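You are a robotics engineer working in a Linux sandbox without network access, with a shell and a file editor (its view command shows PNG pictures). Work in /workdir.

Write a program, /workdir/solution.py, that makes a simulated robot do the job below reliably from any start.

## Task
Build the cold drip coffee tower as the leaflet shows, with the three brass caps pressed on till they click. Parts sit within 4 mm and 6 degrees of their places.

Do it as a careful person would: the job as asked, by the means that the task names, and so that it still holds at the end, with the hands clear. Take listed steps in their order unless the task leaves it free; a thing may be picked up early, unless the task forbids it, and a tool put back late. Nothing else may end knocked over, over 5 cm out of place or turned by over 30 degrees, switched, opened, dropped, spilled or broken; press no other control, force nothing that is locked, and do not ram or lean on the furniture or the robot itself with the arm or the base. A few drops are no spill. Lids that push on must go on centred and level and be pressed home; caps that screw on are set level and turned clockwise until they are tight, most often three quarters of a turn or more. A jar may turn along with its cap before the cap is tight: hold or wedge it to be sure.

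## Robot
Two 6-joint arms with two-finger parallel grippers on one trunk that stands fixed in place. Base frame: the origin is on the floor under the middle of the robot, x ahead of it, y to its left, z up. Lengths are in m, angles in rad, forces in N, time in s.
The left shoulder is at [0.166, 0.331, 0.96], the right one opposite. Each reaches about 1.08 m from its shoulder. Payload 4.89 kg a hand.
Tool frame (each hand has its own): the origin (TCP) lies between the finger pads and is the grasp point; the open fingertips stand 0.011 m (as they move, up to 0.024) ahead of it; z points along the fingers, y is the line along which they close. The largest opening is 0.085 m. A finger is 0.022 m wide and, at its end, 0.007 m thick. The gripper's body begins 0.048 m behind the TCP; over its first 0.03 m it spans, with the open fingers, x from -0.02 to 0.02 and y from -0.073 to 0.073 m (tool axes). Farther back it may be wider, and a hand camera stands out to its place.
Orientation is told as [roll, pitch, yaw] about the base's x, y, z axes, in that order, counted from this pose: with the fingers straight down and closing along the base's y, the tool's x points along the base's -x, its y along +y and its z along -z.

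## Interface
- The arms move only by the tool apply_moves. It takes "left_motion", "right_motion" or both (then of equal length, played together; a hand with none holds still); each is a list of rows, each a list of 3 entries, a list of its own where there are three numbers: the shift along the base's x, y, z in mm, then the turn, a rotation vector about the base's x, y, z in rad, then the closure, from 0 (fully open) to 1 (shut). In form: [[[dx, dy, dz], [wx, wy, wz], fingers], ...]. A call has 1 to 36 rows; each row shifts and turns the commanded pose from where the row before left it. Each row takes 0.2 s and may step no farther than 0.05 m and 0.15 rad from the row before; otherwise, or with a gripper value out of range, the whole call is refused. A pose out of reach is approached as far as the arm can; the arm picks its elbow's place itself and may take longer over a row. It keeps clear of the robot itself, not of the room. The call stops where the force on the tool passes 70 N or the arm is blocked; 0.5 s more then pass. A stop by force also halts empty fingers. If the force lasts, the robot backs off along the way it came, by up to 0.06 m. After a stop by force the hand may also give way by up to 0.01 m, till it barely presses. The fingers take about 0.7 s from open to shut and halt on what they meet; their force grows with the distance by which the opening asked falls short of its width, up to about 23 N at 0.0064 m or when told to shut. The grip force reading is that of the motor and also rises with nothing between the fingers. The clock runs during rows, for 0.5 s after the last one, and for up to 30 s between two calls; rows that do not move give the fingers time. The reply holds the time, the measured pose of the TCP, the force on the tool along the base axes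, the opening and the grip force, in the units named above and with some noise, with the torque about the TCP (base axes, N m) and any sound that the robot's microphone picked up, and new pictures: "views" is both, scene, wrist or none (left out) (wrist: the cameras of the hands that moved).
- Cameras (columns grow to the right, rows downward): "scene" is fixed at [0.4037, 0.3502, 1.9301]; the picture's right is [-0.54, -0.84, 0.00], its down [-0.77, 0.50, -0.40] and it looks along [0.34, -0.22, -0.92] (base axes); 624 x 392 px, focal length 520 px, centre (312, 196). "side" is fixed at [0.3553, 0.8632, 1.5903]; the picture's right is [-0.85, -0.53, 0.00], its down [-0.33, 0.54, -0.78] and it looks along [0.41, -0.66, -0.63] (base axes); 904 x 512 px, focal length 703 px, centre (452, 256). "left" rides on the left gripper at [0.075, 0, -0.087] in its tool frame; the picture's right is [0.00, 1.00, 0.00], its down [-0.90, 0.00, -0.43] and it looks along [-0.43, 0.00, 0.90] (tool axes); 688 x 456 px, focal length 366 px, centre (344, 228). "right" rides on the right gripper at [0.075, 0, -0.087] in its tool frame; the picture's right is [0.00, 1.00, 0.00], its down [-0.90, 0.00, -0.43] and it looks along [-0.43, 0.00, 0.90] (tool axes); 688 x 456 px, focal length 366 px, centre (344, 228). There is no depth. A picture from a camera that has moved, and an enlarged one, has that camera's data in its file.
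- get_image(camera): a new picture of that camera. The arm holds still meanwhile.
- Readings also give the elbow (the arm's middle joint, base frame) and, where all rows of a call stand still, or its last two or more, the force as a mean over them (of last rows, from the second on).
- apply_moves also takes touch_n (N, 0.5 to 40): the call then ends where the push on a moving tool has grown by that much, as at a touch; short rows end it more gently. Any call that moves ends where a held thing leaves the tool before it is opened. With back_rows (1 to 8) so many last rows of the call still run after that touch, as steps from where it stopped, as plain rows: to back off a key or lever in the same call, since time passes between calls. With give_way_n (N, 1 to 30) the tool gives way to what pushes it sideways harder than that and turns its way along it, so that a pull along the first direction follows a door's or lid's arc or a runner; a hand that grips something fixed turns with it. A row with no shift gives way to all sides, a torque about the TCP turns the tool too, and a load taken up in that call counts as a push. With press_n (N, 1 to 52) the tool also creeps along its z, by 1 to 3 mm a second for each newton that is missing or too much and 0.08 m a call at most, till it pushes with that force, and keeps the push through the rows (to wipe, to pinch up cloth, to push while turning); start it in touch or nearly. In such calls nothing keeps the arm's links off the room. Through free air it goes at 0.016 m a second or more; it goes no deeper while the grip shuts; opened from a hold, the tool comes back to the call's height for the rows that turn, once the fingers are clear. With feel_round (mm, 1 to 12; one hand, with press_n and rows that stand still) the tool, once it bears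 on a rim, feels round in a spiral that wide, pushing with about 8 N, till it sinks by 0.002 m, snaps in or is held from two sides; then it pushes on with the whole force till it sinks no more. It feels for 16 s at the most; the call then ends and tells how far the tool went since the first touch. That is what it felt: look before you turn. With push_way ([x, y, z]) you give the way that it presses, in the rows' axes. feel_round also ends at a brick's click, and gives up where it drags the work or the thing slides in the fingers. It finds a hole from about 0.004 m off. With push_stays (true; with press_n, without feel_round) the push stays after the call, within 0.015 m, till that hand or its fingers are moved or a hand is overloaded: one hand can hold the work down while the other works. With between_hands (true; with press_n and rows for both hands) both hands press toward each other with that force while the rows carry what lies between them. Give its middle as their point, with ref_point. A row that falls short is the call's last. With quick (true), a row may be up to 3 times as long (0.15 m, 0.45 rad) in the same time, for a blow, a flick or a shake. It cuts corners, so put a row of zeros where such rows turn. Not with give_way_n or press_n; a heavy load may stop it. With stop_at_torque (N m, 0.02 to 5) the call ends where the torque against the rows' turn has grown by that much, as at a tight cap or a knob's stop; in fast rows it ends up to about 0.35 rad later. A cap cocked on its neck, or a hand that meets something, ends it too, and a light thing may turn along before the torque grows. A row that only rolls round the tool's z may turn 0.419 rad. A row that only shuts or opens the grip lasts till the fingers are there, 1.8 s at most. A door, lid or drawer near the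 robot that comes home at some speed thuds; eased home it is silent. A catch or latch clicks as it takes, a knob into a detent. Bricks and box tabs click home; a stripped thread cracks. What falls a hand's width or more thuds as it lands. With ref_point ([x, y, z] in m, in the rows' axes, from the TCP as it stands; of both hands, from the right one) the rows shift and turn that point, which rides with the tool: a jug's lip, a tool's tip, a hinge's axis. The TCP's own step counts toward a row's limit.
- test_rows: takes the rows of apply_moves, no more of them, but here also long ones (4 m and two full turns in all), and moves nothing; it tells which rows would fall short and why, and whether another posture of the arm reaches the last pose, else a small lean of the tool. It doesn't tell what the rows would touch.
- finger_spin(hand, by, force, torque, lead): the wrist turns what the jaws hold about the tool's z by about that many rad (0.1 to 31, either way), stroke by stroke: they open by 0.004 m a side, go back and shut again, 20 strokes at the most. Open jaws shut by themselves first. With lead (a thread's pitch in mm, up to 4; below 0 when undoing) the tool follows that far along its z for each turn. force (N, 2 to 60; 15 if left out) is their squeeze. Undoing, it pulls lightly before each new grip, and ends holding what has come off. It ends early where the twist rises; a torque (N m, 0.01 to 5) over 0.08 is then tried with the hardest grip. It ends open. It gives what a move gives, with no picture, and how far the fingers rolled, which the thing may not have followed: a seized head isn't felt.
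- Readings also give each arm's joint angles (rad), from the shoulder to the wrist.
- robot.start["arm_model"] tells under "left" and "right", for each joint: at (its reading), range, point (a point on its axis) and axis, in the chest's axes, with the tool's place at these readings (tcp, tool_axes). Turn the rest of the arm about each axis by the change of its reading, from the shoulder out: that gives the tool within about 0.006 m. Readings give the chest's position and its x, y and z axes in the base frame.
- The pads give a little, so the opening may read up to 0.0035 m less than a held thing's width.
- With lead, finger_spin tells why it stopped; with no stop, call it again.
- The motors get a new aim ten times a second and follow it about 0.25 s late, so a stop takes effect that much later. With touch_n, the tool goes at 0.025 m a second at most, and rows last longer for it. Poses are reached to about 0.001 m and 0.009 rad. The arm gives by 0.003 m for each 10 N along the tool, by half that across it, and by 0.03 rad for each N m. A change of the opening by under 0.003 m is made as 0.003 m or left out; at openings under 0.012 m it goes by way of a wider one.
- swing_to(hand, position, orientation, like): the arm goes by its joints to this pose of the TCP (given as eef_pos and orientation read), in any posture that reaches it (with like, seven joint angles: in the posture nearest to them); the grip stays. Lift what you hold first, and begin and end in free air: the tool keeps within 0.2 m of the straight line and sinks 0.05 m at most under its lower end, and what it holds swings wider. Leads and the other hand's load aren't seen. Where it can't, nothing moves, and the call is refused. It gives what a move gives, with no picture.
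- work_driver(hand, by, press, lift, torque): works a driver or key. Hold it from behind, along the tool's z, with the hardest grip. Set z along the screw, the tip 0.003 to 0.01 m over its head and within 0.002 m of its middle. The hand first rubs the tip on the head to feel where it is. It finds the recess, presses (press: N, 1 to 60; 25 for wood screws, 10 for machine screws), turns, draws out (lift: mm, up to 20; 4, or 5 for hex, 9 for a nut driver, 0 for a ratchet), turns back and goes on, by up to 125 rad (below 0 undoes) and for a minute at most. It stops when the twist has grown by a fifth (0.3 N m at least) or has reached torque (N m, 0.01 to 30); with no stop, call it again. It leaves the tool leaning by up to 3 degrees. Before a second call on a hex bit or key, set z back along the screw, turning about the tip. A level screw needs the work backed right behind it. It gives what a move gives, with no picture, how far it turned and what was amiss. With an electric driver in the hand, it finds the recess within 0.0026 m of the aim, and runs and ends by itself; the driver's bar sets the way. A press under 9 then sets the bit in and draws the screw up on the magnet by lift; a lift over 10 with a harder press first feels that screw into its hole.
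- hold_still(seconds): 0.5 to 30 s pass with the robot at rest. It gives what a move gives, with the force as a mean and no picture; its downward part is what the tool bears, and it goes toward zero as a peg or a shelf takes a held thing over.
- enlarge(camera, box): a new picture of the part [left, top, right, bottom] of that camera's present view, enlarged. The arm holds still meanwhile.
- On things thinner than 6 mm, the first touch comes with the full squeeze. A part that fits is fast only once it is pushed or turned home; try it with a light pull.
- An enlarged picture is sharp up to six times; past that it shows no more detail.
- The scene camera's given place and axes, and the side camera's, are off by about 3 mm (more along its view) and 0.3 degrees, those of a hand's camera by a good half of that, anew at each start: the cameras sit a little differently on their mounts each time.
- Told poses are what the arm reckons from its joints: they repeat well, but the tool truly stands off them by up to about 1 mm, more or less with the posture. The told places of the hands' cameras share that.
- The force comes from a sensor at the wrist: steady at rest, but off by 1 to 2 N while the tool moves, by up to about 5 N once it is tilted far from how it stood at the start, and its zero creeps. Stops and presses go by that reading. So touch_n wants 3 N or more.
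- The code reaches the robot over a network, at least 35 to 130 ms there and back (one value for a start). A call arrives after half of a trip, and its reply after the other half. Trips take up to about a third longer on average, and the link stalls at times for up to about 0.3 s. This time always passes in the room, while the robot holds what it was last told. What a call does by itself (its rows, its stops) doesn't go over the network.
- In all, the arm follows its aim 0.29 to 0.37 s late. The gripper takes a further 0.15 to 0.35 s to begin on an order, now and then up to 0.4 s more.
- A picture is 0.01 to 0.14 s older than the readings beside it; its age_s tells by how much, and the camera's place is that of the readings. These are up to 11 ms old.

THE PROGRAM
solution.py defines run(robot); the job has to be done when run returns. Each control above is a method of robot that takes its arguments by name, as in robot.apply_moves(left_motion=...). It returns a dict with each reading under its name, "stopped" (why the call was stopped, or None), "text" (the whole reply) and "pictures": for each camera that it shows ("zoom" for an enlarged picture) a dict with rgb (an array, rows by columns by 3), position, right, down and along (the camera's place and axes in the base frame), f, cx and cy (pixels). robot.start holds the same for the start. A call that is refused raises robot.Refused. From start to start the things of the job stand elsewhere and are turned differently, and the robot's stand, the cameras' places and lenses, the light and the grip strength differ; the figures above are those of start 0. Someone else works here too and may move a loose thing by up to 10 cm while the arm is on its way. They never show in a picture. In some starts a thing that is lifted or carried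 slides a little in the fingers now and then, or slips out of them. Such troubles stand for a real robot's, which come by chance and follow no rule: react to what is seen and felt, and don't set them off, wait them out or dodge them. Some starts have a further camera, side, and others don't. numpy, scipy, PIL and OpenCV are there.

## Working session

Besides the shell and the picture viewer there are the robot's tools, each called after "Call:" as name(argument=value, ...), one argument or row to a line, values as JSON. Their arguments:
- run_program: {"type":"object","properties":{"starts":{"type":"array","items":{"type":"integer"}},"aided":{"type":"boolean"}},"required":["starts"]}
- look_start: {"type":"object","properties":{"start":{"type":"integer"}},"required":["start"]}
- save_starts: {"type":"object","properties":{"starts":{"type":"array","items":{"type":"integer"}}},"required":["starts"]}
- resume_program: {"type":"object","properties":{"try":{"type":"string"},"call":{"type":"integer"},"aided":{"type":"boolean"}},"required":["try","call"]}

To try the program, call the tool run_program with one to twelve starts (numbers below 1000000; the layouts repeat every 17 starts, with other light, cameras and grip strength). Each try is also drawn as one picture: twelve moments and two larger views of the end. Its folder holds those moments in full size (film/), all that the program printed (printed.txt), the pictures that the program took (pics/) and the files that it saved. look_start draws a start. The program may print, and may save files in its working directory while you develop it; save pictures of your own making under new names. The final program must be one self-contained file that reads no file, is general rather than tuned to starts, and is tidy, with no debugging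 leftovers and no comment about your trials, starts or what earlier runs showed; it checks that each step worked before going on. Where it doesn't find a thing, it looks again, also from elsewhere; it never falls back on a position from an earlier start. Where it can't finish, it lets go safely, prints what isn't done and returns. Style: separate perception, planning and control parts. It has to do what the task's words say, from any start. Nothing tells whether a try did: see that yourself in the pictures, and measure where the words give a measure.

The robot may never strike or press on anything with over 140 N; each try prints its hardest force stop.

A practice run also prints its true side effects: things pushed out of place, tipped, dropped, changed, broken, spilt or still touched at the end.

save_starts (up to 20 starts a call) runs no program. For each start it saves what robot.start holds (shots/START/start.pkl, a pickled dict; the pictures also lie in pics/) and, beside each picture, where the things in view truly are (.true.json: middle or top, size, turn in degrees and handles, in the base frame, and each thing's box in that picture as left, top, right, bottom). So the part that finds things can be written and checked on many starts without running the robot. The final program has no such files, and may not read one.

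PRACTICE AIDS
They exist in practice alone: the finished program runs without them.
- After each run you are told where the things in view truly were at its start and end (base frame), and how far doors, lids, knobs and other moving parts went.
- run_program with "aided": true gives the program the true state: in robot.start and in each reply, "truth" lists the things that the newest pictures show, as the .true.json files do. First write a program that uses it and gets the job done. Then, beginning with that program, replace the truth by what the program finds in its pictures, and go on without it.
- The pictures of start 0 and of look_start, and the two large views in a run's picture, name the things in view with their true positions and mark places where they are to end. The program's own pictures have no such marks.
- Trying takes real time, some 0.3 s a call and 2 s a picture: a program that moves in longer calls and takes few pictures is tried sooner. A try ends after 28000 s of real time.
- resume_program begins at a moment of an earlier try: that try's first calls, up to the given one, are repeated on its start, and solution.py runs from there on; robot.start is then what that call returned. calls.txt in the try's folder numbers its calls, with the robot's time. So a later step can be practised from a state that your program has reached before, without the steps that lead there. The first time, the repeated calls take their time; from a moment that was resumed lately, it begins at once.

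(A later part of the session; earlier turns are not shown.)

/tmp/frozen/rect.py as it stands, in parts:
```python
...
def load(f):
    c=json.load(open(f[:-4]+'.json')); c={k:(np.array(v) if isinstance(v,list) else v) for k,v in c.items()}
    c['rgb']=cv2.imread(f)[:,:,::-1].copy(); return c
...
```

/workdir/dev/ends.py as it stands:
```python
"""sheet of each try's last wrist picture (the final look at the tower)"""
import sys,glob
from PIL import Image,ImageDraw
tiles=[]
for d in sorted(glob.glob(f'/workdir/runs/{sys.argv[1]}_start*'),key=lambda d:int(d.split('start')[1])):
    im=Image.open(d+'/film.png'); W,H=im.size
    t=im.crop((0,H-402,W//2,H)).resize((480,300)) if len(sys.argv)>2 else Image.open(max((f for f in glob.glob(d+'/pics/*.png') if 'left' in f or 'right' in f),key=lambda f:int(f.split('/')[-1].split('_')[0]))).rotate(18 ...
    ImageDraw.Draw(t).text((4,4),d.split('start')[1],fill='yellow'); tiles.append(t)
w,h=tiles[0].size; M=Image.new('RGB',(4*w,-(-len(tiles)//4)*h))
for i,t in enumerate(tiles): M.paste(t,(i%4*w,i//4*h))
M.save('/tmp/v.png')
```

Call:
run_program(
  starts=[97,98,99,100,101,102,103,104,105,106,107,108],
)

```text
start 97: the program ran to its end; ended at 909 s after 379 calls; force stops 0; side effects: none; picture: runs/035_start97/film.png
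truly, at the start (base frame, m): tower base middle [0.86, 0.021, 0.757], turned -85.0 degrees; long post middle [0.775, 0.49, 0.831], turned -90.0 degrees; short post middle [0.775, 0.43, 0.816], turned -90.0 degrees; long post middle [0.835, 0.49, 0.831], turned -90.0 degrees; short post middle [0.835, 0.43, 0.816], turned -90.0 degrees; long post middle [0.895, 0.49, 0.831], turned -90.0 degrees; short post middle [0.895, 0.43, 0.816], turned -90.0 degrees; tower plate middle [0.75, 0.27, 0.771], turned -90.0 degrees; tower plate middle [0.96, 0.27, 0.771], turned 90.0 degrees; carafe middle [0.69, -0.272, 0.781], turned -18.0 degrees; drip funnel middle [0.95, -0.35, 0.808], turned -90.0 degrees; coffee chamber middle [0.95, -0.265, 0.801], turned -90.0 degrees; filter sieve middle [0.874, -0.448, 0.771], turned 157.0 degrees; drip spreader middle [0.78, -0.146, 0.752], turned 88.0 degrees; water globe middle [0.95, -0.165, 0.833], turned -90.0 degrees; globe stopper middle [0.667, -0.088, 0.749], turned 45.0 degrees
truly, at the end (base frame, m): tower base middle [0.86, 0.021, 0.757], turned -85.0 degrees; long post middle [0.933, 0.028, 0.841], turned -121.0 degrees; short post middle [0.933, 0.028, 0.973], turned -120.0 degrees; long post middle [0.801, -0.054, 0.841], turned -85.0 degrees; short post middle [0.801, -0.054, 0.973], turned -130.0 degrees; long post middle [0.788, 0.085, 0.841], turned -76.0 degrees; short post middle [0.788, 0.085, 0.973], turned -120.0 degrees; tower plate middle [0.86, 0.021, 0.901], turned -85.0 degrees; tower plate middle [0.86, 0.021, 1.018], turned -85.0 degrees; carafe middle [0.862, 0.021, 0.801], turned 2.0 degrees; drip funnel middle [0.862, 0.022, 0.836], turned -40.0 degrees; coffee chamber middle [0.861, 0.021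, 0.902], turned -100.0 degrees; filter sieve middle [0.861, 0.021, 0.923], turned -177.0 degrees; drip spreader middle [0.861, 0.021, 0.959], turned 94.0 degrees; water globe middle [0.86, 0.021, 1.051], turned -85.0 degrees; globe stopper middle [0.86, 0.022, 1.113], turned 51.0 degrees

start 98: the program ran to its end; ended at 951 s after 391 calls; force stops 0; side effects: none; picture: runs/035_start98/film.png
truly, at the start (base frame, m): tower base middle [0.795, -0.021, 0.757], turned -178.0 degrees; long post middle [0.775, 0.44, 0.831], turned -90.0 degrees; short post middle [0.775, 0.38, 0.816], turned -90.0 degrees; long post middle [0.835, 0.44, 0.831], turned -90.0 degrees; short post middle [0.835, 0.38, 0.816], turned -90.0 degrees; long post middle [0.895, 0.44, 0.831], turned -90.0 degrees; short post middle [0.895, 0.38, 0.816], turned -90.0 degrees; tower plate middle [0.75, 0.22, 0.771], turned -90.0 degrees; tower plate middle [0.96, 0.22, 0.771], turned 90.0 degrees; carafe middle [0.793, -0.194, 0.781], turned 92.0 degrees; drip funnel middle [0.95, -0.4, 0.808], turned -90.0 degrees; coffee chamber middle [0.852, -0.352, 0.78], turned 15.0 degrees; filter sieve middle [0.815, -0.45, 0.771], turned -74.0 degrees; drip spreader middle [0.726, -0.314, 0.752], turned -67.0 degrees; water globe middle [0.95, -0.215, 0.833], turned -90.0 degrees; globe stopper middle [1.039, -0.462, 0.749], turned -4.0 degrees
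truly, at the end (base frame, m): tower base middle [0.795, -0.021, 0.757], turned -178.0 degrees; long post middle [0.863, 0.047, 0.841], turned -90.0 degrees; short post middle [0.863, 0.047, 0.973], turned -105.0 degrees; long post middle [0.797, -0.093, 0.841], turned -60.0 degrees; short post middle [0.797, -0.093, 0.973], turned -115.0 degrees; long post middle [0.723, 0.043, 0.841], turned -80.0 degrees; short post middle [0.723, 0.043, 0.973], turned -110.0 degrees; tower plate middle [0.795, -0.02, 0.901], turned -178.0 degrees; tower plate middle [0.795, -0.021, 1.018], turned -178.0 degrees; carafe middle [0.795, -0.022, 0.801], turned 102.0 degrees; drip funnel middle [0.795, -0.022, 0.836], turned -41.0 degrees; coffee chamber middle [0.795, -0.02, 0.902], turned 35.0 degrees; filter sieve middle [0.796, -0.02, 0.923], turned -39.0 degrees; drip spreader middle [0.796, -0.021, 0.959], turned -47.0 degrees; water globe middle [0.796, -0.022, 1.051], turned -70.0 degrees; globe stopper middle [0.796, -0.022, 1.113], turned 36.0 degrees
Setback: the right hand didn't arrive (stopped in row 6 (right hand): the held thing left the tool; the commanded pose is now the measured one)

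start 99: the program ran to its end; ended at 939 s after 364 calls; force stops 0; side effects: none; picture: runs/035_start99/film.png
truly, at the start (base frame, m): tower base middle [0.868, 0.044, 0.757], turned -100.0 degrees; long post middle [0.775, 0.49, 0.831], turned -90.0 degrees; short post middle [0.775, 0.43, 0.816], turned -90.0 degrees; long post middle [0.835, 0.49, 0.831], turned -90.0 degrees; short post middle [0.835, 0.43, 0.816], turned -90.0 degrees; long post middle [0.895, 0.49, 0.831], turned -90.0 degrees; short post middle [0.895, 0.43, 0.816], turned -90.0 degrees; tower plate middle [0.75, 0.27, 0.771], turned -90.0 degrees; tower plate middle [0.96, 0.27, 0.771], turned 90.0 degrees; carafe middle [0.68, 0.036, 0.781], turned -172.0 degrees; drip funnel middle [0.95, -0.35, 0.808], turned -90.0 degrees; coffee chamber middle [0.95, -0.265, 0.801], turned -90.0 degrees; filter sieve middle [0.689, -0.112, 0.771], turned 110.0 degrees; drip spreader middle [0.844, -0.203, 0.752], turned 21.0 degrees; water globe middle [0.95, -0.165, 0.833], turned -90.0 degrees; globe stopper middle [0.692, -0.228, 0.749], turned -117.0 degrees
truly, at the end (base frame, m): tower base middle [0.868, 0.044, 0.757], turned -100.0 degrees; long post middle [0.939, 0.031, 0.841], turned -125.0 degrees; short post middle [0.939, 0.031, 0.973], turned -120.0 degrees; long post middle [0.815, 0.125, 0.841], turned -70.0 degrees; short post middle [0.815, 0.125, 0.973], turned -115.0 degrees; long post middle [0.791, -0.014, 0.841], turned -80.0 degrees; short post middle [0.791, -0.014, 0.973], turned -125.0 degrees; tower plate middle [0.868, 0.044, 0.901], turned -100.0 degrees; tower plate middle [0.868, 0.044, 1.018], turned -100.0 degrees; carafe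 middle [0.869, 0.044, 0.801], turned -173.0 degrees; drip funnel middle [0.87, 0.045, 0.836], turned -36.0 degrees; coffee chamber middle [0.869, 0.044, 0.902], turned -100.0 degrees; filter sieve middle [0.869, 0.043, 0.923], turned 124.0 degrees; drip spreader middle [0.869, 0.044, 0.959], turned 40.0 degrees; water globe middle [0.869, 0.044, 1.051], turned -80.0 degrees; globe stopper middle [0.869, 0.043, 1.113], turned -107.0 degrees

start 100: the program ran to its end; ended at 1079 s after 414 calls; force stops 0; side effects: none; picture: runs/035_start100/film.png
truly, at the start (base frame, m): tower base middle [0.924, 0.055, 0.757], turned -1.0 degrees; long post middle [0.775, 0.49, 0.831], turned -90.0 degrees; short post middle [0.775, 0.43, 0.816], turned -90.0 degrees; long post middle [0.835, 0.49, 0.831], turned -90.0 degrees; short post middle [0.835, 0.43, 0.816], turned -90.0 degrees; long post middle [0.895, 0.49, 0.831], turned -90.0 degrees; short post middle [0.895, 0.43, 0.816], turned -90.0 degrees; tower plate middle [0.75, 0.27, 0.771], turned -90.0 degrees; tower plate middle [0.96, 0.27, 0.771], turned 90.0 degrees; carafe middle [0.728, 0.101, 0.781], turned -91.0 degrees; drip funnel middle [0.95, -0.35, 0.808], turned -90.0 degrees; coffee chamber middle [0.95, -0.265, 0.801], turned -90.0 degrees; filter sieve middle [0.79, -0.178, 0.771], turned 179.0 degrees; drip spreader middle [0.669, -0.101, 0.752], turned 155.0 degrees; water globe middle [0.95, -0.165, 0.833], turned -90.0 degrees; globe stopper middle [0.75, -0.266, 0.749], turned 42.0 degrees
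truly, at the end (base frame, m): tower base middle [0.924, 0.054, 0.757], turned -1.0 degrees; long post middle [0.993, -0.013, 0.841], turned -115.0 degrees; short post middle [0.993, -0.013, 0.973], turned -130.0 degrees; long post middle [0.925, 0.128, 0.841], turned -70.0 degrees; short post middle [0.925, 0.127, 0.973], turned -114.0 degrees; long post middle [0.852, -0.01, 0.841], turned -80.0 degrees; short post middle [0.852, -0.01, 0.973], turned -125.0 degrees; tower plate middle [0.924, 0.055, 0.901], turned -1.0 degrees; tower plate middle [0.924, 0.055, 1.018], turned -2.0 degrees; carafe middle [0.925, 0.055, 0.801], turned -90.0 degrees; drip funnel middle [0.925, 0.054, 0.836], turned 5.0 degrees; coffee chamber middle [0.925, 0.055, 0.902], turned -95.0 degrees; filter sieve middle [0.925, 0.055, 0.923], turned -166.0 degrees; drip spreader middle [0.924, 0.055, 0.959], turned 170.0 degrees; water globe middle [0.925, 0.055, 1.051], turned 40.0 degrees; globe stopper middle [0.924, 0.055, 1.113], turned 53.0 degrees
Setback: the globe isn't in its place

start 101: the program ran to its end; ended at 1109 s after 416 calls; force stops 0; side effects: none; picture: runs/035_start101/film.png
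truly, at the start (base frame, m): tower base middle [0.86, 0.095, 0.757], turned -101.0 degrees; long post middle [0.775, 0.54, 0.831], turned -90.0 degrees; short post middle [0.775, 0.48, 0.816], turned -90.0 degrees; long post middle [0.835, 0.54, 0.831], turned -90.0 degrees; short post middle [0.835, 0.48, 0.816], turned -90.0 degrees; long post middle [0.895, 0.54, 0.831], turned -90.0 degrees; short post middle [0.895, 0.48, 0.816], turned -90.0 degrees; tower plate middle [0.75, 0.32, 0.771], turned -90.0 degrees; tower plate middle [0.96, 0.32, 0.771], turned 90.0 degrees; carafe middle [0.648, -0.169, 0.781], turned -179.0 degrees; drip funnel middle [0.95, -0.3, 0.808], turned -90.0 degrees; coffee chamber middle [0.816, -0.283, 0.78], turned -2.0 degrees; filter sieve middle [0.67, -0.029, 0.771], turned 130.0 degrees; drip spreader middle [0.878, -0.399, 0.752], turned -22.0 degrees; water globe middle [0.95, -0.115, 0.833], turned -90.0 degrees; globe stopper middle [1.071, -0.302, 0.749], turned 10.0 degrees
truly, at the end (base frame, m): tower base middle [0.86, 0.095, 0.757], turned -101.0 degrees; long post middle [0.931, 0.081, 0.841], turned -120.0 degrees; short post middle [0.931, 0.081, 0.973], turned -120.0 degrees; long post middle [0.809, 0.177, 0.841], turned -70.0 degrees; short post middle [0.81, 0.177, 0.973], turned -116.0 degrees; long post middle [0.781, 0.039, 0.841], turned -79.0 degrees; short post middle [0.781, 0.039, 0.973], turned -125.0 degrees; tower plate middle [0.859, 0.095, 0.901], turned -101.0 degrees; tower plate middle [0.86, 0.095, 1.018], turned -101.0 degrees; carafe middle [0.86, 0.094, 0.801], turned -164.0 degrees; drip funnel middle [0.86, 0.094, 0.836], turned -35.0 degrees; coffee chamber middle [0.859, 0.095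, 0.902], turned 23.0 degrees; filter sieve middle [0.86, 0.095, 0.923], turned 147.0 degrees; drip spreader middle [0.861, 0.095, 0.959], turned 8.0 degrees; water globe middle [0.86, 0.094, 1.051], turned 116.0 degrees; globe stopper middle [0.859, 0.095, 1.113], turned 160.0 degrees
Setback: the globe isn't in its place

start 102: the program ran to its end; ended at 941 s after 383 calls; force stops 0; side effects: none; picture: runs/035_start102/film.png
truly, at the start (base frame, m): tower base middle [0.841, 0.058, 0.757], turned -89.0 degrees; long post middle [0.775, 0.49, 0.831], turned -90.0 degrees; short post middle [0.775, 0.43, 0.816], turned -90.0 degrees; long post middle [0.835, 0.49, 0.831], turned -90.0 degrees; short post middle [0.835, 0.43, 0.816], turned -90.0 degrees; long post middle [0.895, 0.49, 0.831], turned -90.0 degrees; short post middle [0.895, 0.43, 0.816], turned -90.0 degrees; tower plate middle [0.75, 0.27, 0.771], turned -90.0 degrees; tower plate middle [0.96, 0.27, 0.771], turned 90.0 degrees; carafe middle [0.671, -0.061, 0.781], turned 166.0 degrees; drip funnel middle [0.95, -0.35, 0.808], turned -90.0 degrees; coffee chamber middle [0.783, -0.164, 0.78], turned -28.0 degrees; filter sieve middle [0.869, -0.289, 0.771], turned -26.0 degrees; drip spreader middle [0.8, -0.411, 0.752], turned 67.0 degrees; water globe middle [0.95, -0.165, 0.833], turned -90.0 degrees; globe stopper middle [0.643, -0.324, 0.749], turned -101.0 degrees
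truly, at the end (base frame, m): tower base middle [0.841, 0.058, 0.757], turned -89.0 degrees; long post middle [0.914, 0.06, 0.841], turned -120.0 degrees; short post middle [0.914, 0.059, 0.973], turned -121.0 degrees; long post middle [0.776, -0.013, 0.841], turned -80.0 degrees; short post middle [0.776, -0.014, 0.973], turned -125.0 degrees; long post middle [0.773, 0.127, 0.841], turned -70.0 degrees; short post middle [0.774, 0.126, 0.973], turned -115.0 degrees; tower plate middle [0.841, 0.058, 0.901], turned -89.0 degrees; tower plate middle [0.841, 0.058, 1.018], turned -89.0 degrees; carafe middle [0.842, 0.059, 0.801], turned -179.0 degrees; drip funnel middle [0.843, 0.058, 0.836], turned -35.0 degrees; coffee chamber middle [0.84, 0.057, 0.902], turned -12.0 degrees; filter sieve middle [0.841, 0.057, 0.923], turned 0.0 degrees; drip spreader middle [0.842, 0.057, 0.959], turned 106.0 degrees; water globe middle [0.841, 0.057, 1.051], turned -66.0 degrees; globe stopper middle [0.841, 0.057, 1.113], turned -71.0 degrees

start 103: the program ran to its end; ended at 1128 s after 432 calls; force stops 0; side effects: none; picture: runs/035_start103/film.png
truly, at the start (base frame, m): tower base middle [0.841, 0.142, 0.757], turned -86.0 degrees; long post middle [0.775, 0.59, 0.831], turned -90.0 degrees; short post middle [0.775, 0.53, 0.816], turned -90.0 degrees; long post middle [0.835, 0.59, 0.831], turned -90.0 degrees; short post middle [0.835, 0.53, 0.816], turned -90.0 degrees; long post middle [0.895, 0.59, 0.831], turned -90.0 degrees; short post middle [0.895, 0.53, 0.816], turned -90.0 degrees; tower plate middle [0.75, 0.37, 0.771], turned -90.0 degrees; tower plate middle [0.96, 0.37, 0.771], turned 90.0 degrees; carafe middle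 [0.676, 0.117, 0.781], turned -4.0 degrees; drip funnel middle [0.95, -0.25, 0.808], turned -90.0 degrees; coffee chamber middle [0.753, -0.265, 0.78], turned -148.0 degrees; filter sieve middle [1.052, -0.258, 0.771], turned 86.0 degrees; drip spreader middle [0.824, -0.377, 0.752], turned -79.0 degrees; water globe middle [0.95, -0.065, 0.833], turned -90.0 degrees; globe stopper middle [0.763, -0.09, 0.749], turned -21.0 degrees
truly, at the end (base frame, m): tower base middle [0.841, 0.142, 0.757], turned -86.0 degrees; long post middle [0.914, 0.148, 0.841], turned -130.0 degrees; short post middle [0.914, 0.148, 0.973], turned -114.0 degrees; long post middle [0.78, 0.067, 0.841], turned -75.0 degrees; short post middle [0.78, 0.067, 0.973], turned -121.0 degrees; long post middle [0.77, 0.208, 0.841], turned -65.0 degrees; short post middle [0.77, 0.208, 0.973], turned -110.0 degrees; tower plate middle [0.841, 0.142, 0.901], turned -86.0 degrees; tower plate middle [0.841, 0.143, 1.018], turned -86.0 degrees; carafe middle [0.841, 0.143, 0.801], turned -9.0 degrees; drip funnel middle [0.842, 0.143, 0.836], turned -30.0 degrees; coffee chamber middle [0.84, 0.143, 0.902], turned -118.0 degrees; filter sieve middle [0.841, 0.143, 0.923], turned 116.0 degrees; drip spreader middle [0.841, 0.142, 0.959], turned -49.0 degrees; water globe middle [0.841, 0.142, 1.051], turned 91.0 degrees; globe stopper middle [0.841, 0.142, 1.113], turned -1.0 degrees
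Setback: the left hand didn't arrive (stopped in row 15 (left hand): the held thing left the tool; the commanded pose is now the measured one)
Setback: the fingers didn't shut on the globe as they should

start 104: the program ran to its end; ended at 922 s after 365 calls; force stops 0; side effects: none; picture: runs/035_start104/film.png
truly, at the start (base frame, m): tower base middle [0.812, 0.005, 0.757], turned -175.0 degrees; long post middle [0.775, 0.44, 0.831], turned -90.0 degrees; short post middle [0.775, 0.38, 0.816], turned -90.0 degrees; long post middle [0.835, 0.44, 0.831], turned -90.0 degrees; short post middle [0.835, 0.38, 0.816], turned -90.0 degrees; long post middle [0.895, 0.44, 0.831], turned -90.0 degrees; short post middle [0.895, 0.38, 0.816], turned -90.0 degrees; tower plate middle [0.75, 0.22, 0.771], turned -90.0 degrees; tower plate middle [0.96, 0.22, 0.771], turned 90.0 degrees; carafe middle [0.716, -0.236, 0.781], turned -109.0 degrees; drip funnel middle [0.95, -0.4, 0.808], turned -90.0 degrees; coffee chamber middle [0.849, -0.23, 0.78], turned -97.0 degrees; filter sieve middle [0.818, -0.488, 0.771], turned 169.0 degrees; drip spreader middle [0.85, -0.399, 0.752], turned 71.0 degrees; water globe middle [0.95, -0.215, 0.833], turned -90.0 degrees; globe stopper middle [0.695, -0.479, 0.749], turned 76.0 degrees
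truly, at the end (base frame, m): tower base middle [0.812, 0.005, 0.757], turned -175.0 degrees; long post middle [0.875, 0.077, 0.841], turned -92.0 degrees; short post middle [0.875, 0.077, 0.973], turned -116.0 degrees; long post middle [0.818, -0.068, 0.841], turned -60.0 degrees; short post middle [0.818, -0.068, 0.973], turned -115.0 degrees; long post middle [0.736, 0.065, 0.841], turned -80.0 degrees; short post middle [0.737, 0.065, 0.973], turned -110.0 degrees; tower plate middle [0.811, 0.006, 0.901], turned -175.0 degrees; tower plate middle [0.812, 0.005, 1.018], turned -175.0 degrees; carafe middle [0.812, 0.006, 0.801], turned -88.0 degrees; drip funnel middle [0.812, 0.006, 0.836], turned -46.0 degrees; coffee chamber middle [0.811, 0.006, 0.902], turned -77.0 degrees; filter sieve middle [0.812, 0.005, 0.923], turned -157.0 degrees; drip spreader middle [0.812, 0.005, 0.959], turned 106.0 degrees; water globe middle [0.813, 0.006, 1.051], turned -71.0 degrees; globe stopper middle [0.812, 0.006, 1.113], turned 116.0 degrees

start 105: the program ran to its end; ended at 1096 s after 425 calls; force stops 0; side effects: none; picture: runs/035_start105/film.png
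truly, at the start (base frame, m): tower base middle [0.853, 0.08, 0.757], turned -90.0 degrees; long post middle [0.775, 0.54, 0.831], turned -90.0 degrees; short post middle [0.775, 0.48, 0.816], turned -90.0 degrees; long post middle [0.835, 0.54, 0.831], turned -90.0 degrees; short post middle [0.835, 0.48, 0.816], turned -90.0 degrees; long post middle [0.895, 0.54, 0.831], turned -90.0 degrees; short post middle [0.895, 0.48, 0.816], turned -90.0 degrees; tower plate middle [0.75, 0.32, 0.771], turned -90.0 degrees; tower plate middle [0.96, 0.32, 0.771], turned 90.0 degrees; carafe middle [0.675, 0.089, 0.781], turned 117.0 degrees; drip funnel middle [0.95, -0.3, 0.808], turned -90.0 degrees; coffee chamber middle [0.813, -0.408, 0.78], turned 86.0 degrees; filter sieve middle [0.714, -0.11, 0.771], turned -178.0 degrees; drip spreader middle [0.714, -0.41, 0.752], turned 60.0 degrees; water globe middle [0.95, -0.115, 0.833], turned -90.0 degrees; globe stopper middle [0.683, -0.321, 0.749], turned -81.0 degrees
truly, at the end (base frame, m): tower base middle [0.853, 0.08, 0.757], turned -90.0 degrees; long post middle [0.787, 0.151, 0.841], turned -143.0 degrees; short post middle [0.925, 0.08, 0.973], turned -121.0 degrees; long post middle [0.925, 0.08, 0.841], turned -119.0 degrees; short post middle [0.787, 0.15, 0.973], turned -113.0 degrees; long post middle [0.786, 0.011, 0.841], turned -80.0 degrees; short post middle [0.786, 0.01, 0.973], turned -125.0 degrees; tower plate middle [0.852, 0.08, 0.901], turned -91.0 degrees; tower plate middle [0.852, 0.08, 1.018], turned -90.0 degrees; drip funnel middle [0.853, 0.08, 0.836], turned -35.0 degrees; coffee chamber middle [0.853, 0.081, 0.902], turned 126.0 degrees; filter sieve middle [0.854, 0.08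, 0.923], turned -163.0 degrees; drip spreader middle [0.853, 0.08, 0.959], turned 102.0 degrees; water globe middle [0.852, 0.08, 1.051], turned -75.0 degrees; globe stopper middle [0.852, 0.079, 1.113], turned -51.0 degrees; drip rod middle [0.851, 0.079, 1.081], turned -58.0 degrees
Setback: the left hand didn't arrive (stopped in row 20 (left hand): the held thing left the tool; the commanded pose is now the measured one)
Setback: the plate isn't where it was
Setback: the right hand didn't arrive (stopped in row 6 (right hand): the held thing left the tool; the commanded pose is now the measured one)

start 106: the program ran to its end; ended at 999 s after 380 calls; force stops 0; side effects: none; picture: runs/035_start106/film.png
truly, at the start (base frame, m): tower base middle [0.886, 0.042, 0.757], turned 7.0 degrees; long post middle [0.775, 0.49, 0.831], turned -90.0 degrees; short post middle [0.775, 0.43, 0.816], turned -90.0 degrees; long post middle [0.835, 0.49, 0.831], turned -90.0 degrees; short post middle [0.835, 0.43, 0.816], turned -90.0 degrees; long post middle [0.895, 0.49, 0.831], turned -90.0 degrees; short post middle [0.895, 0.43, 0.816], turned -90.0 degrees; tower plate middle [0.75, 0.27, 0.771], turned -90.0 degrees; tower plate middle [0.96, 0.27, 0.771], turned 90.0 degrees; carafe middle [0.707, -0.193, 0.781], turned -23.0 degrees; drip funnel middle [0.95, -0.35, 0.808], turned -90.0 degrees; coffee chamber middle [0.95, -0.265, 0.801], turned -90.0 degrees; filter sieve middle [1.028, -0.441, 0.771], turned 91.0 degrees; drip spreader middle [0.836, -0.421, 0.752], turned 51.0 degrees; water globe middle [0.95, -0.165, 0.833], turned -90.0 degrees; globe stopper middle [0.81, -0.268, 0.749], turned -27.0 degrees
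truly, at the end (base frame, m): tower base middle [0.886, 0.042, 0.757], turned 7.0 degrees; long post middle [0.964, -0.015, 0.841], turned -110.0 degrees; short post middle [0.964, -0.015, 0.973], turned -125.0 degrees; long post middle [0.878, 0.114, 0.841], turned -70.0 degrees; short post middle [0.878, 0.115, 0.973], turned -115.0 degrees; long post middle [0.825, -0.032, 0.841], turned -80.0 degrees; short post middle [0.825, -0.032, 0.973], turned -96.0 degrees; tower plate middle [0.887, 0.042, 0.901], turned 7.0 degrees; tower plate middle [0.887, 0.042, 1.018], turned 7.0 degrees; carafe middle [0.888, 0.042, 0.801], turned -8.0 degrees; drip funnel middle [0.888, 0.042, 0.836], turned -10.0 degrees; coffee chamber middle [0.888, 0.042, 0.902], turned -100.0 degrees; filter sieve middle [0.887, 0.043, 0.923], turned 110.0 degrees; drip spreader middle [0.887, 0.043, 0.959], turned 91.0 degrees; water globe middle [0.887, 0.044, 1.051], turned -75.0 degrees; globe stopper middle [0.886, 0.044, 1.113], turned -7.0 degrees
Setback: the left hand didn't arrive (stopped in row 11 (left hand): the held thing left the tool; the commanded pose is now the measured one)
Setback: the cap isn't between the fingers

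start 107: the program ran to its end; ended at 1641 s after 702 calls; force stops 0; side effects: none; picture: runs/035_start107/film.png
truly, at the start (base frame, m): tower base middle [0.88, 0.05, 0.757], turned -82.0 degrees; long post middle [0.775, 0.49, 0.831], turned -90.0 degrees; short post middle [0.775, 0.43, 0.816], turned -90.0 degrees; long post middle [0.835, 0.49, 0.831], turned -90.0 degrees; short post middle [0.835, 0.43, 0.816], turned -90.0 degrees; long post middle [0.895, 0.49, 0.831], turned -90.0 degrees; short post middle [0.895, 0.43, 0.816], turned -90.0 degrees; tower plate middle [0.75, 0.27, 0.771], turned -90.0 degrees; tower plate middle [0.96, 0.27, 0.771], turned 90.0 degrees; carafe middle [0.833, -0.134, 0.781], turned 49.0 degrees; drip funnel middle [0.95, -0.35, 0.808], turned -90.0 degrees; coffee chamber middle [0.95, -0.265, 0.801], turned -90.0 degrees; filter sieve middle [0.828, -0.258, 0.771], turned -88.0 degrees; drip spreader middle [1.024, -0.397, 0.752], turned 41.0 degrees; water globe middle [0.95, -0.165, 0.833], turned -90.0 degrees; globe stopper middle [0.684, -0.248, 0.749], turned -7.0 degrees
truly, at the end (base frame, m): tower base middle [0.88, 0.05, 0.757], turned -82.0 degrees; long post middle [0.952, 0.06, 0.841], turned -121.0 degrees; short post middle [0.952, 0.061, 0.973], turned -119.0 degrees; long post middle [0.825, -0.029, 0.841], turned -83.0 degrees; short post middle [0.825, -0.029, 0.973], turned -121.0 degrees; long post middle [0.804, 0.11, 0.841], turned -75.0 degrees; short post middle [0.804, 0.111, 0.973], turned -119.0 degrees; tower plate middle [0.88, 0.05, 0.901], turned -82.0 degrees; tower plate middle [0.88, 0.051, 1.018], turned -82.0 degrees; carafe middle [0.88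, 0.05, 0.801], turned 63.0 degrees; drip funnel middle [0.88, 0.05, 0.836], turned -3.0 degrees; coffee chamber middle [0.878, 0.05, 0.902], turned -104.0 degrees; filter sieve middle [0.877, 0.05, 0.923], turned 97.0 degrees; drip spreader middle [0.878, 0.05, 0.959], turned 71.0 degrees; water globe middle [0.881, 0.051, 1.051], turned -75.0 degrees; globe stopper middle [0.88, 0.051, 1.113], turned 24.0 degrees
Setback: the right hand didn't arrive (None)
Setback: the right hand didn't arrive (None)
Setback: the sieve doesn't go in
Setback: the sieve doesn't go in
Setback: the left hand didn't arrive (None)
Setback: the left hand didn't arrive (None)
Setback: the left hand didn't arrive (None)
Setback: the left hand didn't arrive (None)
Setback: the left hand didn't arrive (stopped in row 5 (left hand): the held thing left the tool; the commanded pose is now the measured one)
Setback: the right hand didn't arrive (None)
Setback: the right hand didn't arrive (None)
Setback: the left hand didn't arrive (None)
Setback: the left hand didn't arrive (None)
Setback: the left hand didn't arrive (None)
Setback: the left hand didn't arrive (None)
Setback: the left hand didn't arrive (stopped in row 7 (left hand): the held thing left the tool; the commanded pose is now the measured one)

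start 108: the program ran to its end; ended at 1025 s after 409 calls; force stops 0; side effects: none; picture: runs/035_start108/film.png
truly, at the start (base frame, m): tower base middle [0.849, -0.039, 0.757], turned -83.0 degrees; long post middle [0.775, 0.44, 0.831], turned -90.0 degrees; short post middle [0.775, 0.38, 0.816], turned -90.0 degrees; long post middle [0.835, 0.44, 0.831], turned -90.0 degrees; short post middle [0.835, 0.38, 0.816], turned -90.0 degrees; long post middle [0.895, 0.44, 0.831], turned -90.0 degrees; short post middle [0.895, 0.38, 0.816], turned -90.0 degrees; tower plate middle [0.75, 0.22, 0.771], turned -90.0 degrees; tower plate middle [0.96, 0.22, 0.771], turned 90.0 degrees; carafe middle [0.858, -0.517, 0.781], turned 77.0 degrees; drip funnel middle [0.95, -0.4, 0.808], turned -90.0 degrees; coffee chamber middle [0.85, -0.402, 0.78], turned 24.0 degrees; filter sieve middle [0.752, -0.277, 0.771], turned -79.0 degrees; drip spreader middle [0.652, -0.226, 0.752], turned -166.0 degrees; water globe middle [0.95, -0.215, 0.833], turned -90.0 degrees; globe stopper middle [0.722, -0.385, 0.749], turned -155.0 degrees
truly, at the end (base frame, m): tower base middle [0.849, -0.039, 0.757], turned -83.0 degrees; long post middle [0.921, -0.03, 0.841], turned -123.0 degrees; short post middle [0.922, -0.03, 0.973], turned -121.0 degrees; long post middle [0.792, -0.117, 0.841], turned -87.0 degrees; short post middle [0.792, -0.117, 0.973], turned -120.0 degrees; long post middle [0.775, 0.023, 0.841], turned -80.0 degrees; short post middle [0.775, 0.023, 0.973], turned -112.0 degrees; tower plate middle [0.849, -0.039, 0.901], turned -83.0 degrees; tower plate middle [0.849, -0.039, 1.018], turned -83.0 degrees; carafe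 middle [0.85, -0.039, 0.801], turned 108.0 degrees; drip funnel middle [0.851, -0.038, 0.836], turned -46.0 degrees; coffee chamber middle [0.85, -0.039, 0.902], turned 55.0 degrees; filter sieve middle [0.851, -0.04, 0.923], turned -64.0 degrees; drip spreader middle [0.851, -0.039, 0.959], turned -151.0 degrees; water globe middle [0.849, -0.04, 1.051], turned -80.0 degrees; globe stopper middle [0.848, -0.04, 1.114], turned -124.0 degrees
```

```bash
cd /workdir; cp solution.py /tmp/solution_035.py; wc -l /tmp/l3_0.txt /tmp/l3_1.txt; grep -h -E "FAIL|CRASH" /tmp/l3_0.txt /tmp/l3_1.txt | cut -c1-220; python dev/ends.py 035; cp /tmp/v.png /tmp/ends.png; python - <<'E'
import cv2,numpy as np,json,glob
d='runs/035_start107/pics/'
fs=sorted(glob.glob(d+'*.png'),key=lambda f:int(f.split('/')[-1].split('_')[0]))
print(len(fs))
for f in fs:
    j=json.load(open(f[:-4]+'.json')); print(f.split('/')[-1][:-4],*np.round(np.array(j['position'])*1000).astype(int),end=' | ')
E
```

```text
  45 /tmp/l3_0.txt
  45 /tmp/l3_1.txt
  90 total
214
000_scene 503 384 1957 | 000_left 319 622 1174 | 000_right 468 -259 1164 | 000_side 525 -647 1707 | 002_scene 503 384 1957 | 003_left 375 600 1186 | 004_right 375 -599 1188 | 006_left 625 461 1167 | 008_right 624 -419 1168 | 010_left 646 201 1167 | 011_right 644 -160 1168 | 014_left 763 220 1154 | 015_right 783 -400 1136 | 018_left 493 361 1061 | 019_right 510 -260 1035 | 023_right 953 -394 979 | 029_left 709 -62 971 | 033_left 741 -81 878 | 036_left 741 -81 914 | 039_left 778 78 933 | 046_left 742 88 991 | 051_right 713 58 1030 | 055_right 877 -224 983 | 059_right 896 -254 891 | 062_right 895 -254 927 | 066_right 779 14 961 | 072_right 742 0 1011 | 077_left 638 453 1028 | 081_left 676 463 935 | 084_left 675 463 970 | 087_left 853 97 982 | 093_left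 819 110 1037 | 095_left 678 582 952 | 099_left 732 551 872 | 102_left 732 551 908 | 106_left 710 14 919 | 112_left 652 34 961 | 114_left 738 582 952 | 117_left 792 551 873 | 121_left 792 551 909 | 123_left 688 143 920 | 129_left 628 157 961 | 133_left 786 49 1118 | 135_left 693 345 964 | 138_left 692 345 865 | 142_left 692 345 900 | 144_left 812 117 1042 | 150_left 811 115 1096 | 154_right 826 -337 988 | 158_right 858 -318 896 | 161_right 858 -318 944 | 164_right 780 14 1063 | 170_right 745 3 1112 | 174_right 846 -9 1106 | 177_right 683 -257 956 | 180_right 720 -257 864 | 183_right 720 -257 900 | 186_right 774 14 1090 | 193_right 582 -45 901 | 195_right 619 -25 932 | 199_right 619 -26 906 | 203_right 620 -24 906 | 208_right 622 -24 906 | 212_right 617 -26 905 | 216_right 617 -22 905 | 220_right 620 -28 905 | 222_right 624 -22 907 | 227_right 625 -21 906 | 229_right 614 -28 908 | 233_right 613 -28 906 | 235_right 621 -20 906 | 239_right 622 -20 906 | 241_right 617 -30 907 | 246_right 617 -31 906 | 248_right 625 -27 908 | 252_right 624 -27 905 | 254_right 614 -23 907 | 260_right 636 -134 932 | 265_right 635 -134 906 | 269_right 636 -134 906 | 273_right 638 -132 906 | 277_right 632 -135 905 | 281_right 634 -132 905 | 286_right 636 -136 906 | 290_right 642 -133 906 | 292_right 630 -134 907 | 296_right 630 -136 906 | 298_right 639 -129 908 | 302_right 638 -129 906 | 304_right 633 -138 907 | 309_right 633 -139 906 | 311_right 640 -137 908 | 315_right 641 -136 906 | 317_right 631 -131 908 | 329_left 761 251 928 | 331_left 623 -74 996 | 336_right 736 -171 958 | 340_left 602 -58 980 | 343_left 620 -70 881 | 346_left 620 -70 916 | 349_left 784 76 1106 | 355_left 594 41 917 | 357_left 613 41 926 | 363_left 613 50 988 | 366_left 761 251 928 | 369_right 842 -8 1105 | 373_left 580 59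 980 | 377_left 598 48 883 | 380_left 598 48 918 | 382_left 784 77 1107 | 388_left 594 40 918 | 395_left 576 49 983 | 398_left 742 287 957 | 401_left 579 58 980 | 404_left 598 48 883 | 412_left 762 251 928 | 415_left 635 78 996 | 418_right 611 -98 954 | 421_right 517 -121 945 | 424_right 581 -70 886 | 428_right 581 -70 922 | 432_right 765 13 1074 | 438_right 574 -48 886 | 440_right 585 -42 907 | 446_right 555 -54 963 | 449_left 762 250 928 | 452_left 578 57 979 | 455_left 596 44 881 | 458_left 596 45 917 | 460_left 784 76 1106 | 467_left 596 41 918 | 469_left 583 48 897 | 474_left 554 69 954 | 477_left 762 250 928 | 480_left 578 61 980 | 483_left 596 51 881 | 486_left 596 50 917 | 489_left 784 78 1105 | 500_left 762 250 927 | 504_right 698 -86 996 | 506_right 785 -246 958 | 511_left 701 -102 980 | 514_left 718 -115 883 | 517_left 718 -116 918 | 519_left 784 76 1105 | 524_left 765 81 1133 | 528_right 914 -386 944 | 532_right 928 -387 846 | 535_right 928 -386 930 | 537_right 705 -197 881 | 542_right 677 -201 942 | 546_left 672 -107 924 | 549_left 708 -126 831 | 552_left 708 -126 867 | 554_left 772 79 1074 | 560_left 738 88 1130 | 563_left 592 380 904 | 566_left 660 399 835 | 569_left 659 399 871 | 571_left 837 94 1026 | 576_left 768 111 1062 | 578_left 652 379 904 | 581_left 720 399 833 | 584_left 720 400 869 | 587_left 711 12 1026 | 593_left 646 36 1063 | 595_left 712 381 904 | 598_left 780 399 834 | 601_left 780 399 870 | 603_left 689 142 1028 | 608_left 620 161 1061 | 611_left 902 195 964 | 614_left 903 195 864 | 618_left 903 195 900 | 620_left 886 328 900 | 622_left 885 330 903 | 627_left 884 330 953 | 630_left 799 90 1223 | 632_left 902 176 952 | 635_left 902 184 853 | 638_left 902 184 888 | 641_left 786 96 1147 | 646_left 777 96 1172 | 650_left 659 153 970 | 653_left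 637 124 877 | 656_left 637 124 913 | 659_left 880 164 1044 | 665_left 828 240 1048 | 669_right 762 -293 957 | 672_right 762 -294 858 | 675_right 762 -293 894 | 679_right 750 -103 1000 | 685_right 679 -172 963 | 687_right 826 -408 970 | 690_right 850 -406 872 | 693_right 851 -406 908 | 697_right 694 60 1029 | 703_right 606 20 1014 | 707_right 789 -208 1027 | 710_right 838 -194 942 | 713_right 838 -194 978 | 715_right 780 -7 1202 | 720_right 737 -31 1247 | 724_left 568 -130 892 | 727_left 604 -167 804 | 730_left 604 -167 839 | 733_left 769 82 1206 | 738_left 722 94 1254 | 743_right 757 -363 954 | 746_right 825 -381 883 | 749_right 826 -382 1003 | 751_right 760 7 1281 | 757_right 693 -17 1232 | 761_left 800 91 1314 | 
```

View /tmp/ends.png

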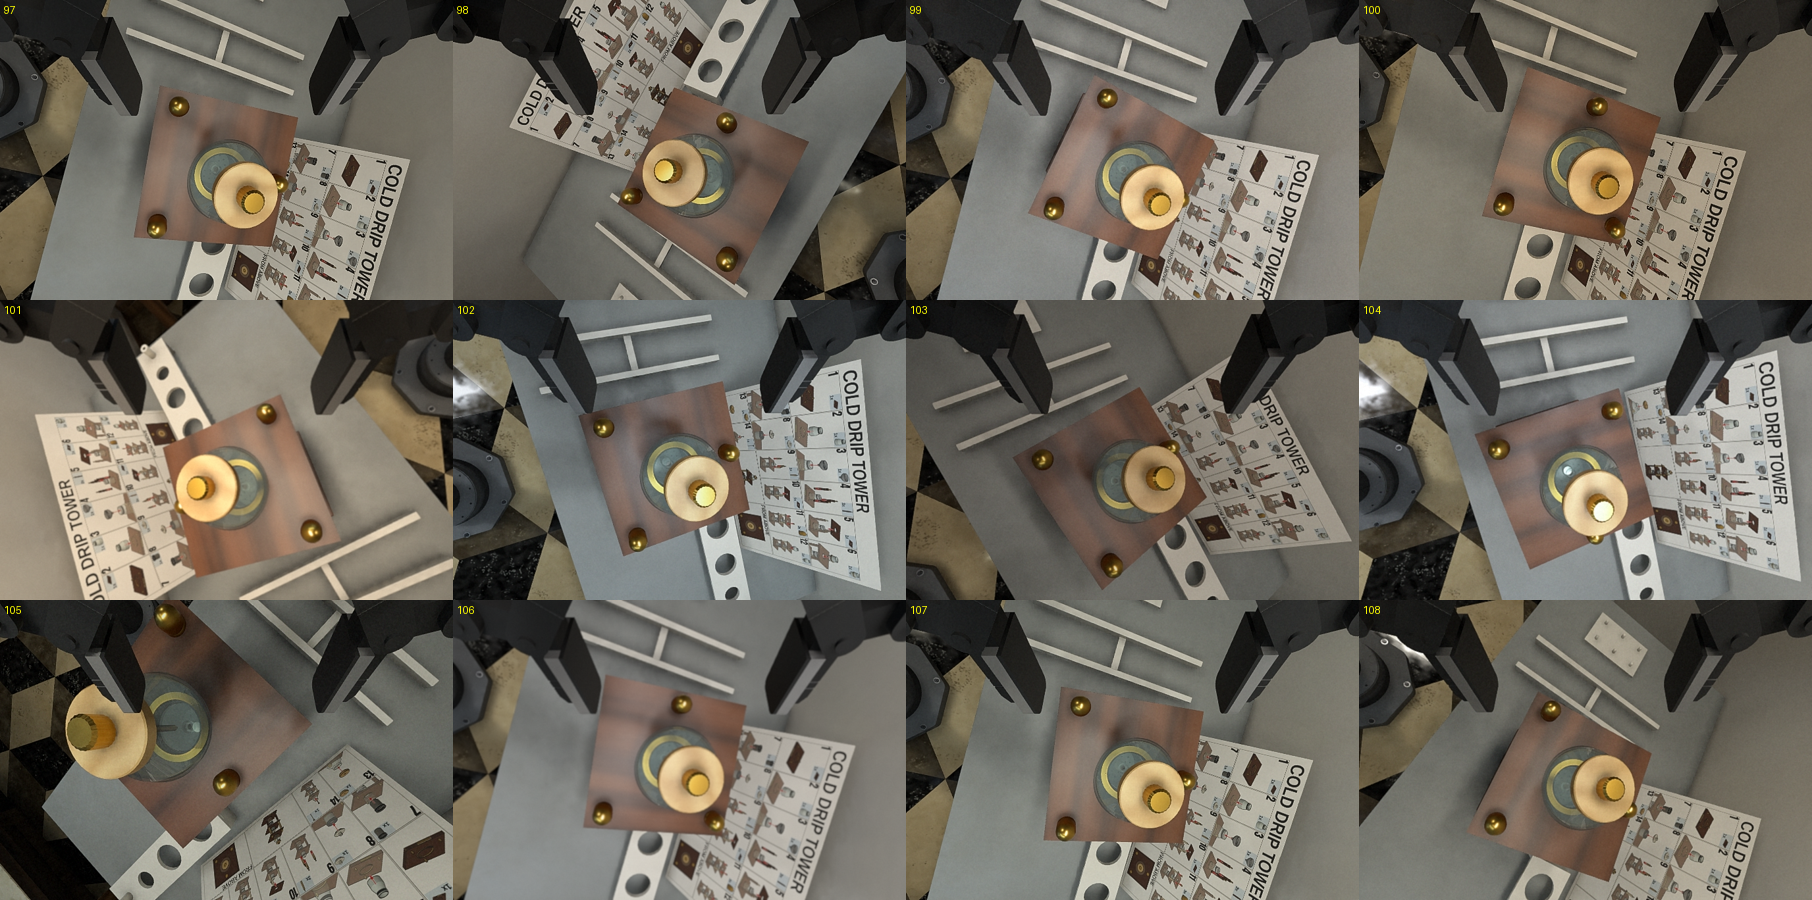

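View /workdir/runs/035_start107/film.png

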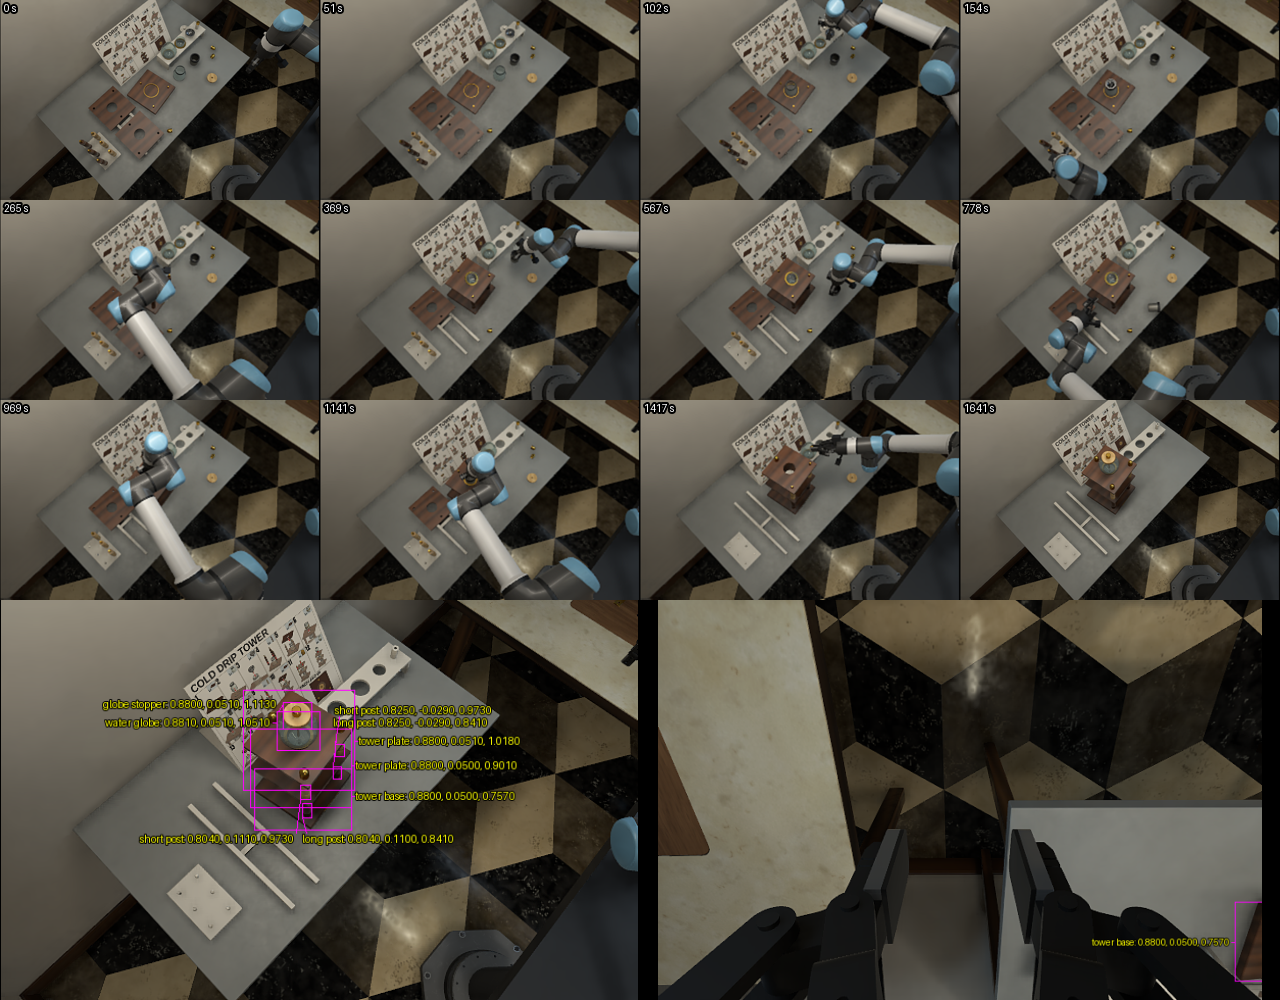

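```bash
cd /workdir && cat > /tmp/s2.py <<'E'
import cv2,numpy as np,glob,sys
d='/workdir/runs/%s/pics/'%sys.argv[1]; cols=int(sys.argv[2]); w=1860//cols; T=[]
for n in sys.argv[3:]:
    f=glob.glob(d+'%03d_*.png'%int(n))[0]
    im=cv2.imread(f)[::-1,::-1].astype(np.float32); im=np.clip((im/255)**.7*255,0,255).astype(np.uint8)
    im=cv2.resize(im,(w,w*456//688),interpolation=cv2.INTER_AREA); cv2.putText(im,f.split('/')[-1][:-4],(4,14),0,.5,(0,255,255),1); T.append(im)
while len(T)%cols: T.append(np.zeros_like(T[0]))
cv2.imwrite('/tmp/v.png',np.vstack([np.hstack(T[i:i+cols]) for i in range(0,len(T),cols)]))
E
python /tmp/s2.py 035_start107 4 170 174 180 183 186 193 195 199 346 349 355 382 432 460 519 524; awk '$1>=150 && $1<=185' runs/035_start107/calls.txt | awk '{printf "%s:%s ",$1,$2}'
```

```text
150:368.5 151:369.5 152:376.8 153:377.7 154:379.4 155:380.9 156:387.1 157:388.6 158:392.6 159:393.5 160:397.5 161:398.4 162:400.8 163:402.3 164:403.6 165:404.5 166:405.7 167:407.5 168:408.8 169:409.7 170:410.9 171:412.8 172:414.1 173:415.0 174:416.4 175:418.2 176:419.5 177:420.4 178:421.8 179:423.6 180:424.9 181:425.9 182:427.2 183:429.1 184:430.4 185:431.4 
```

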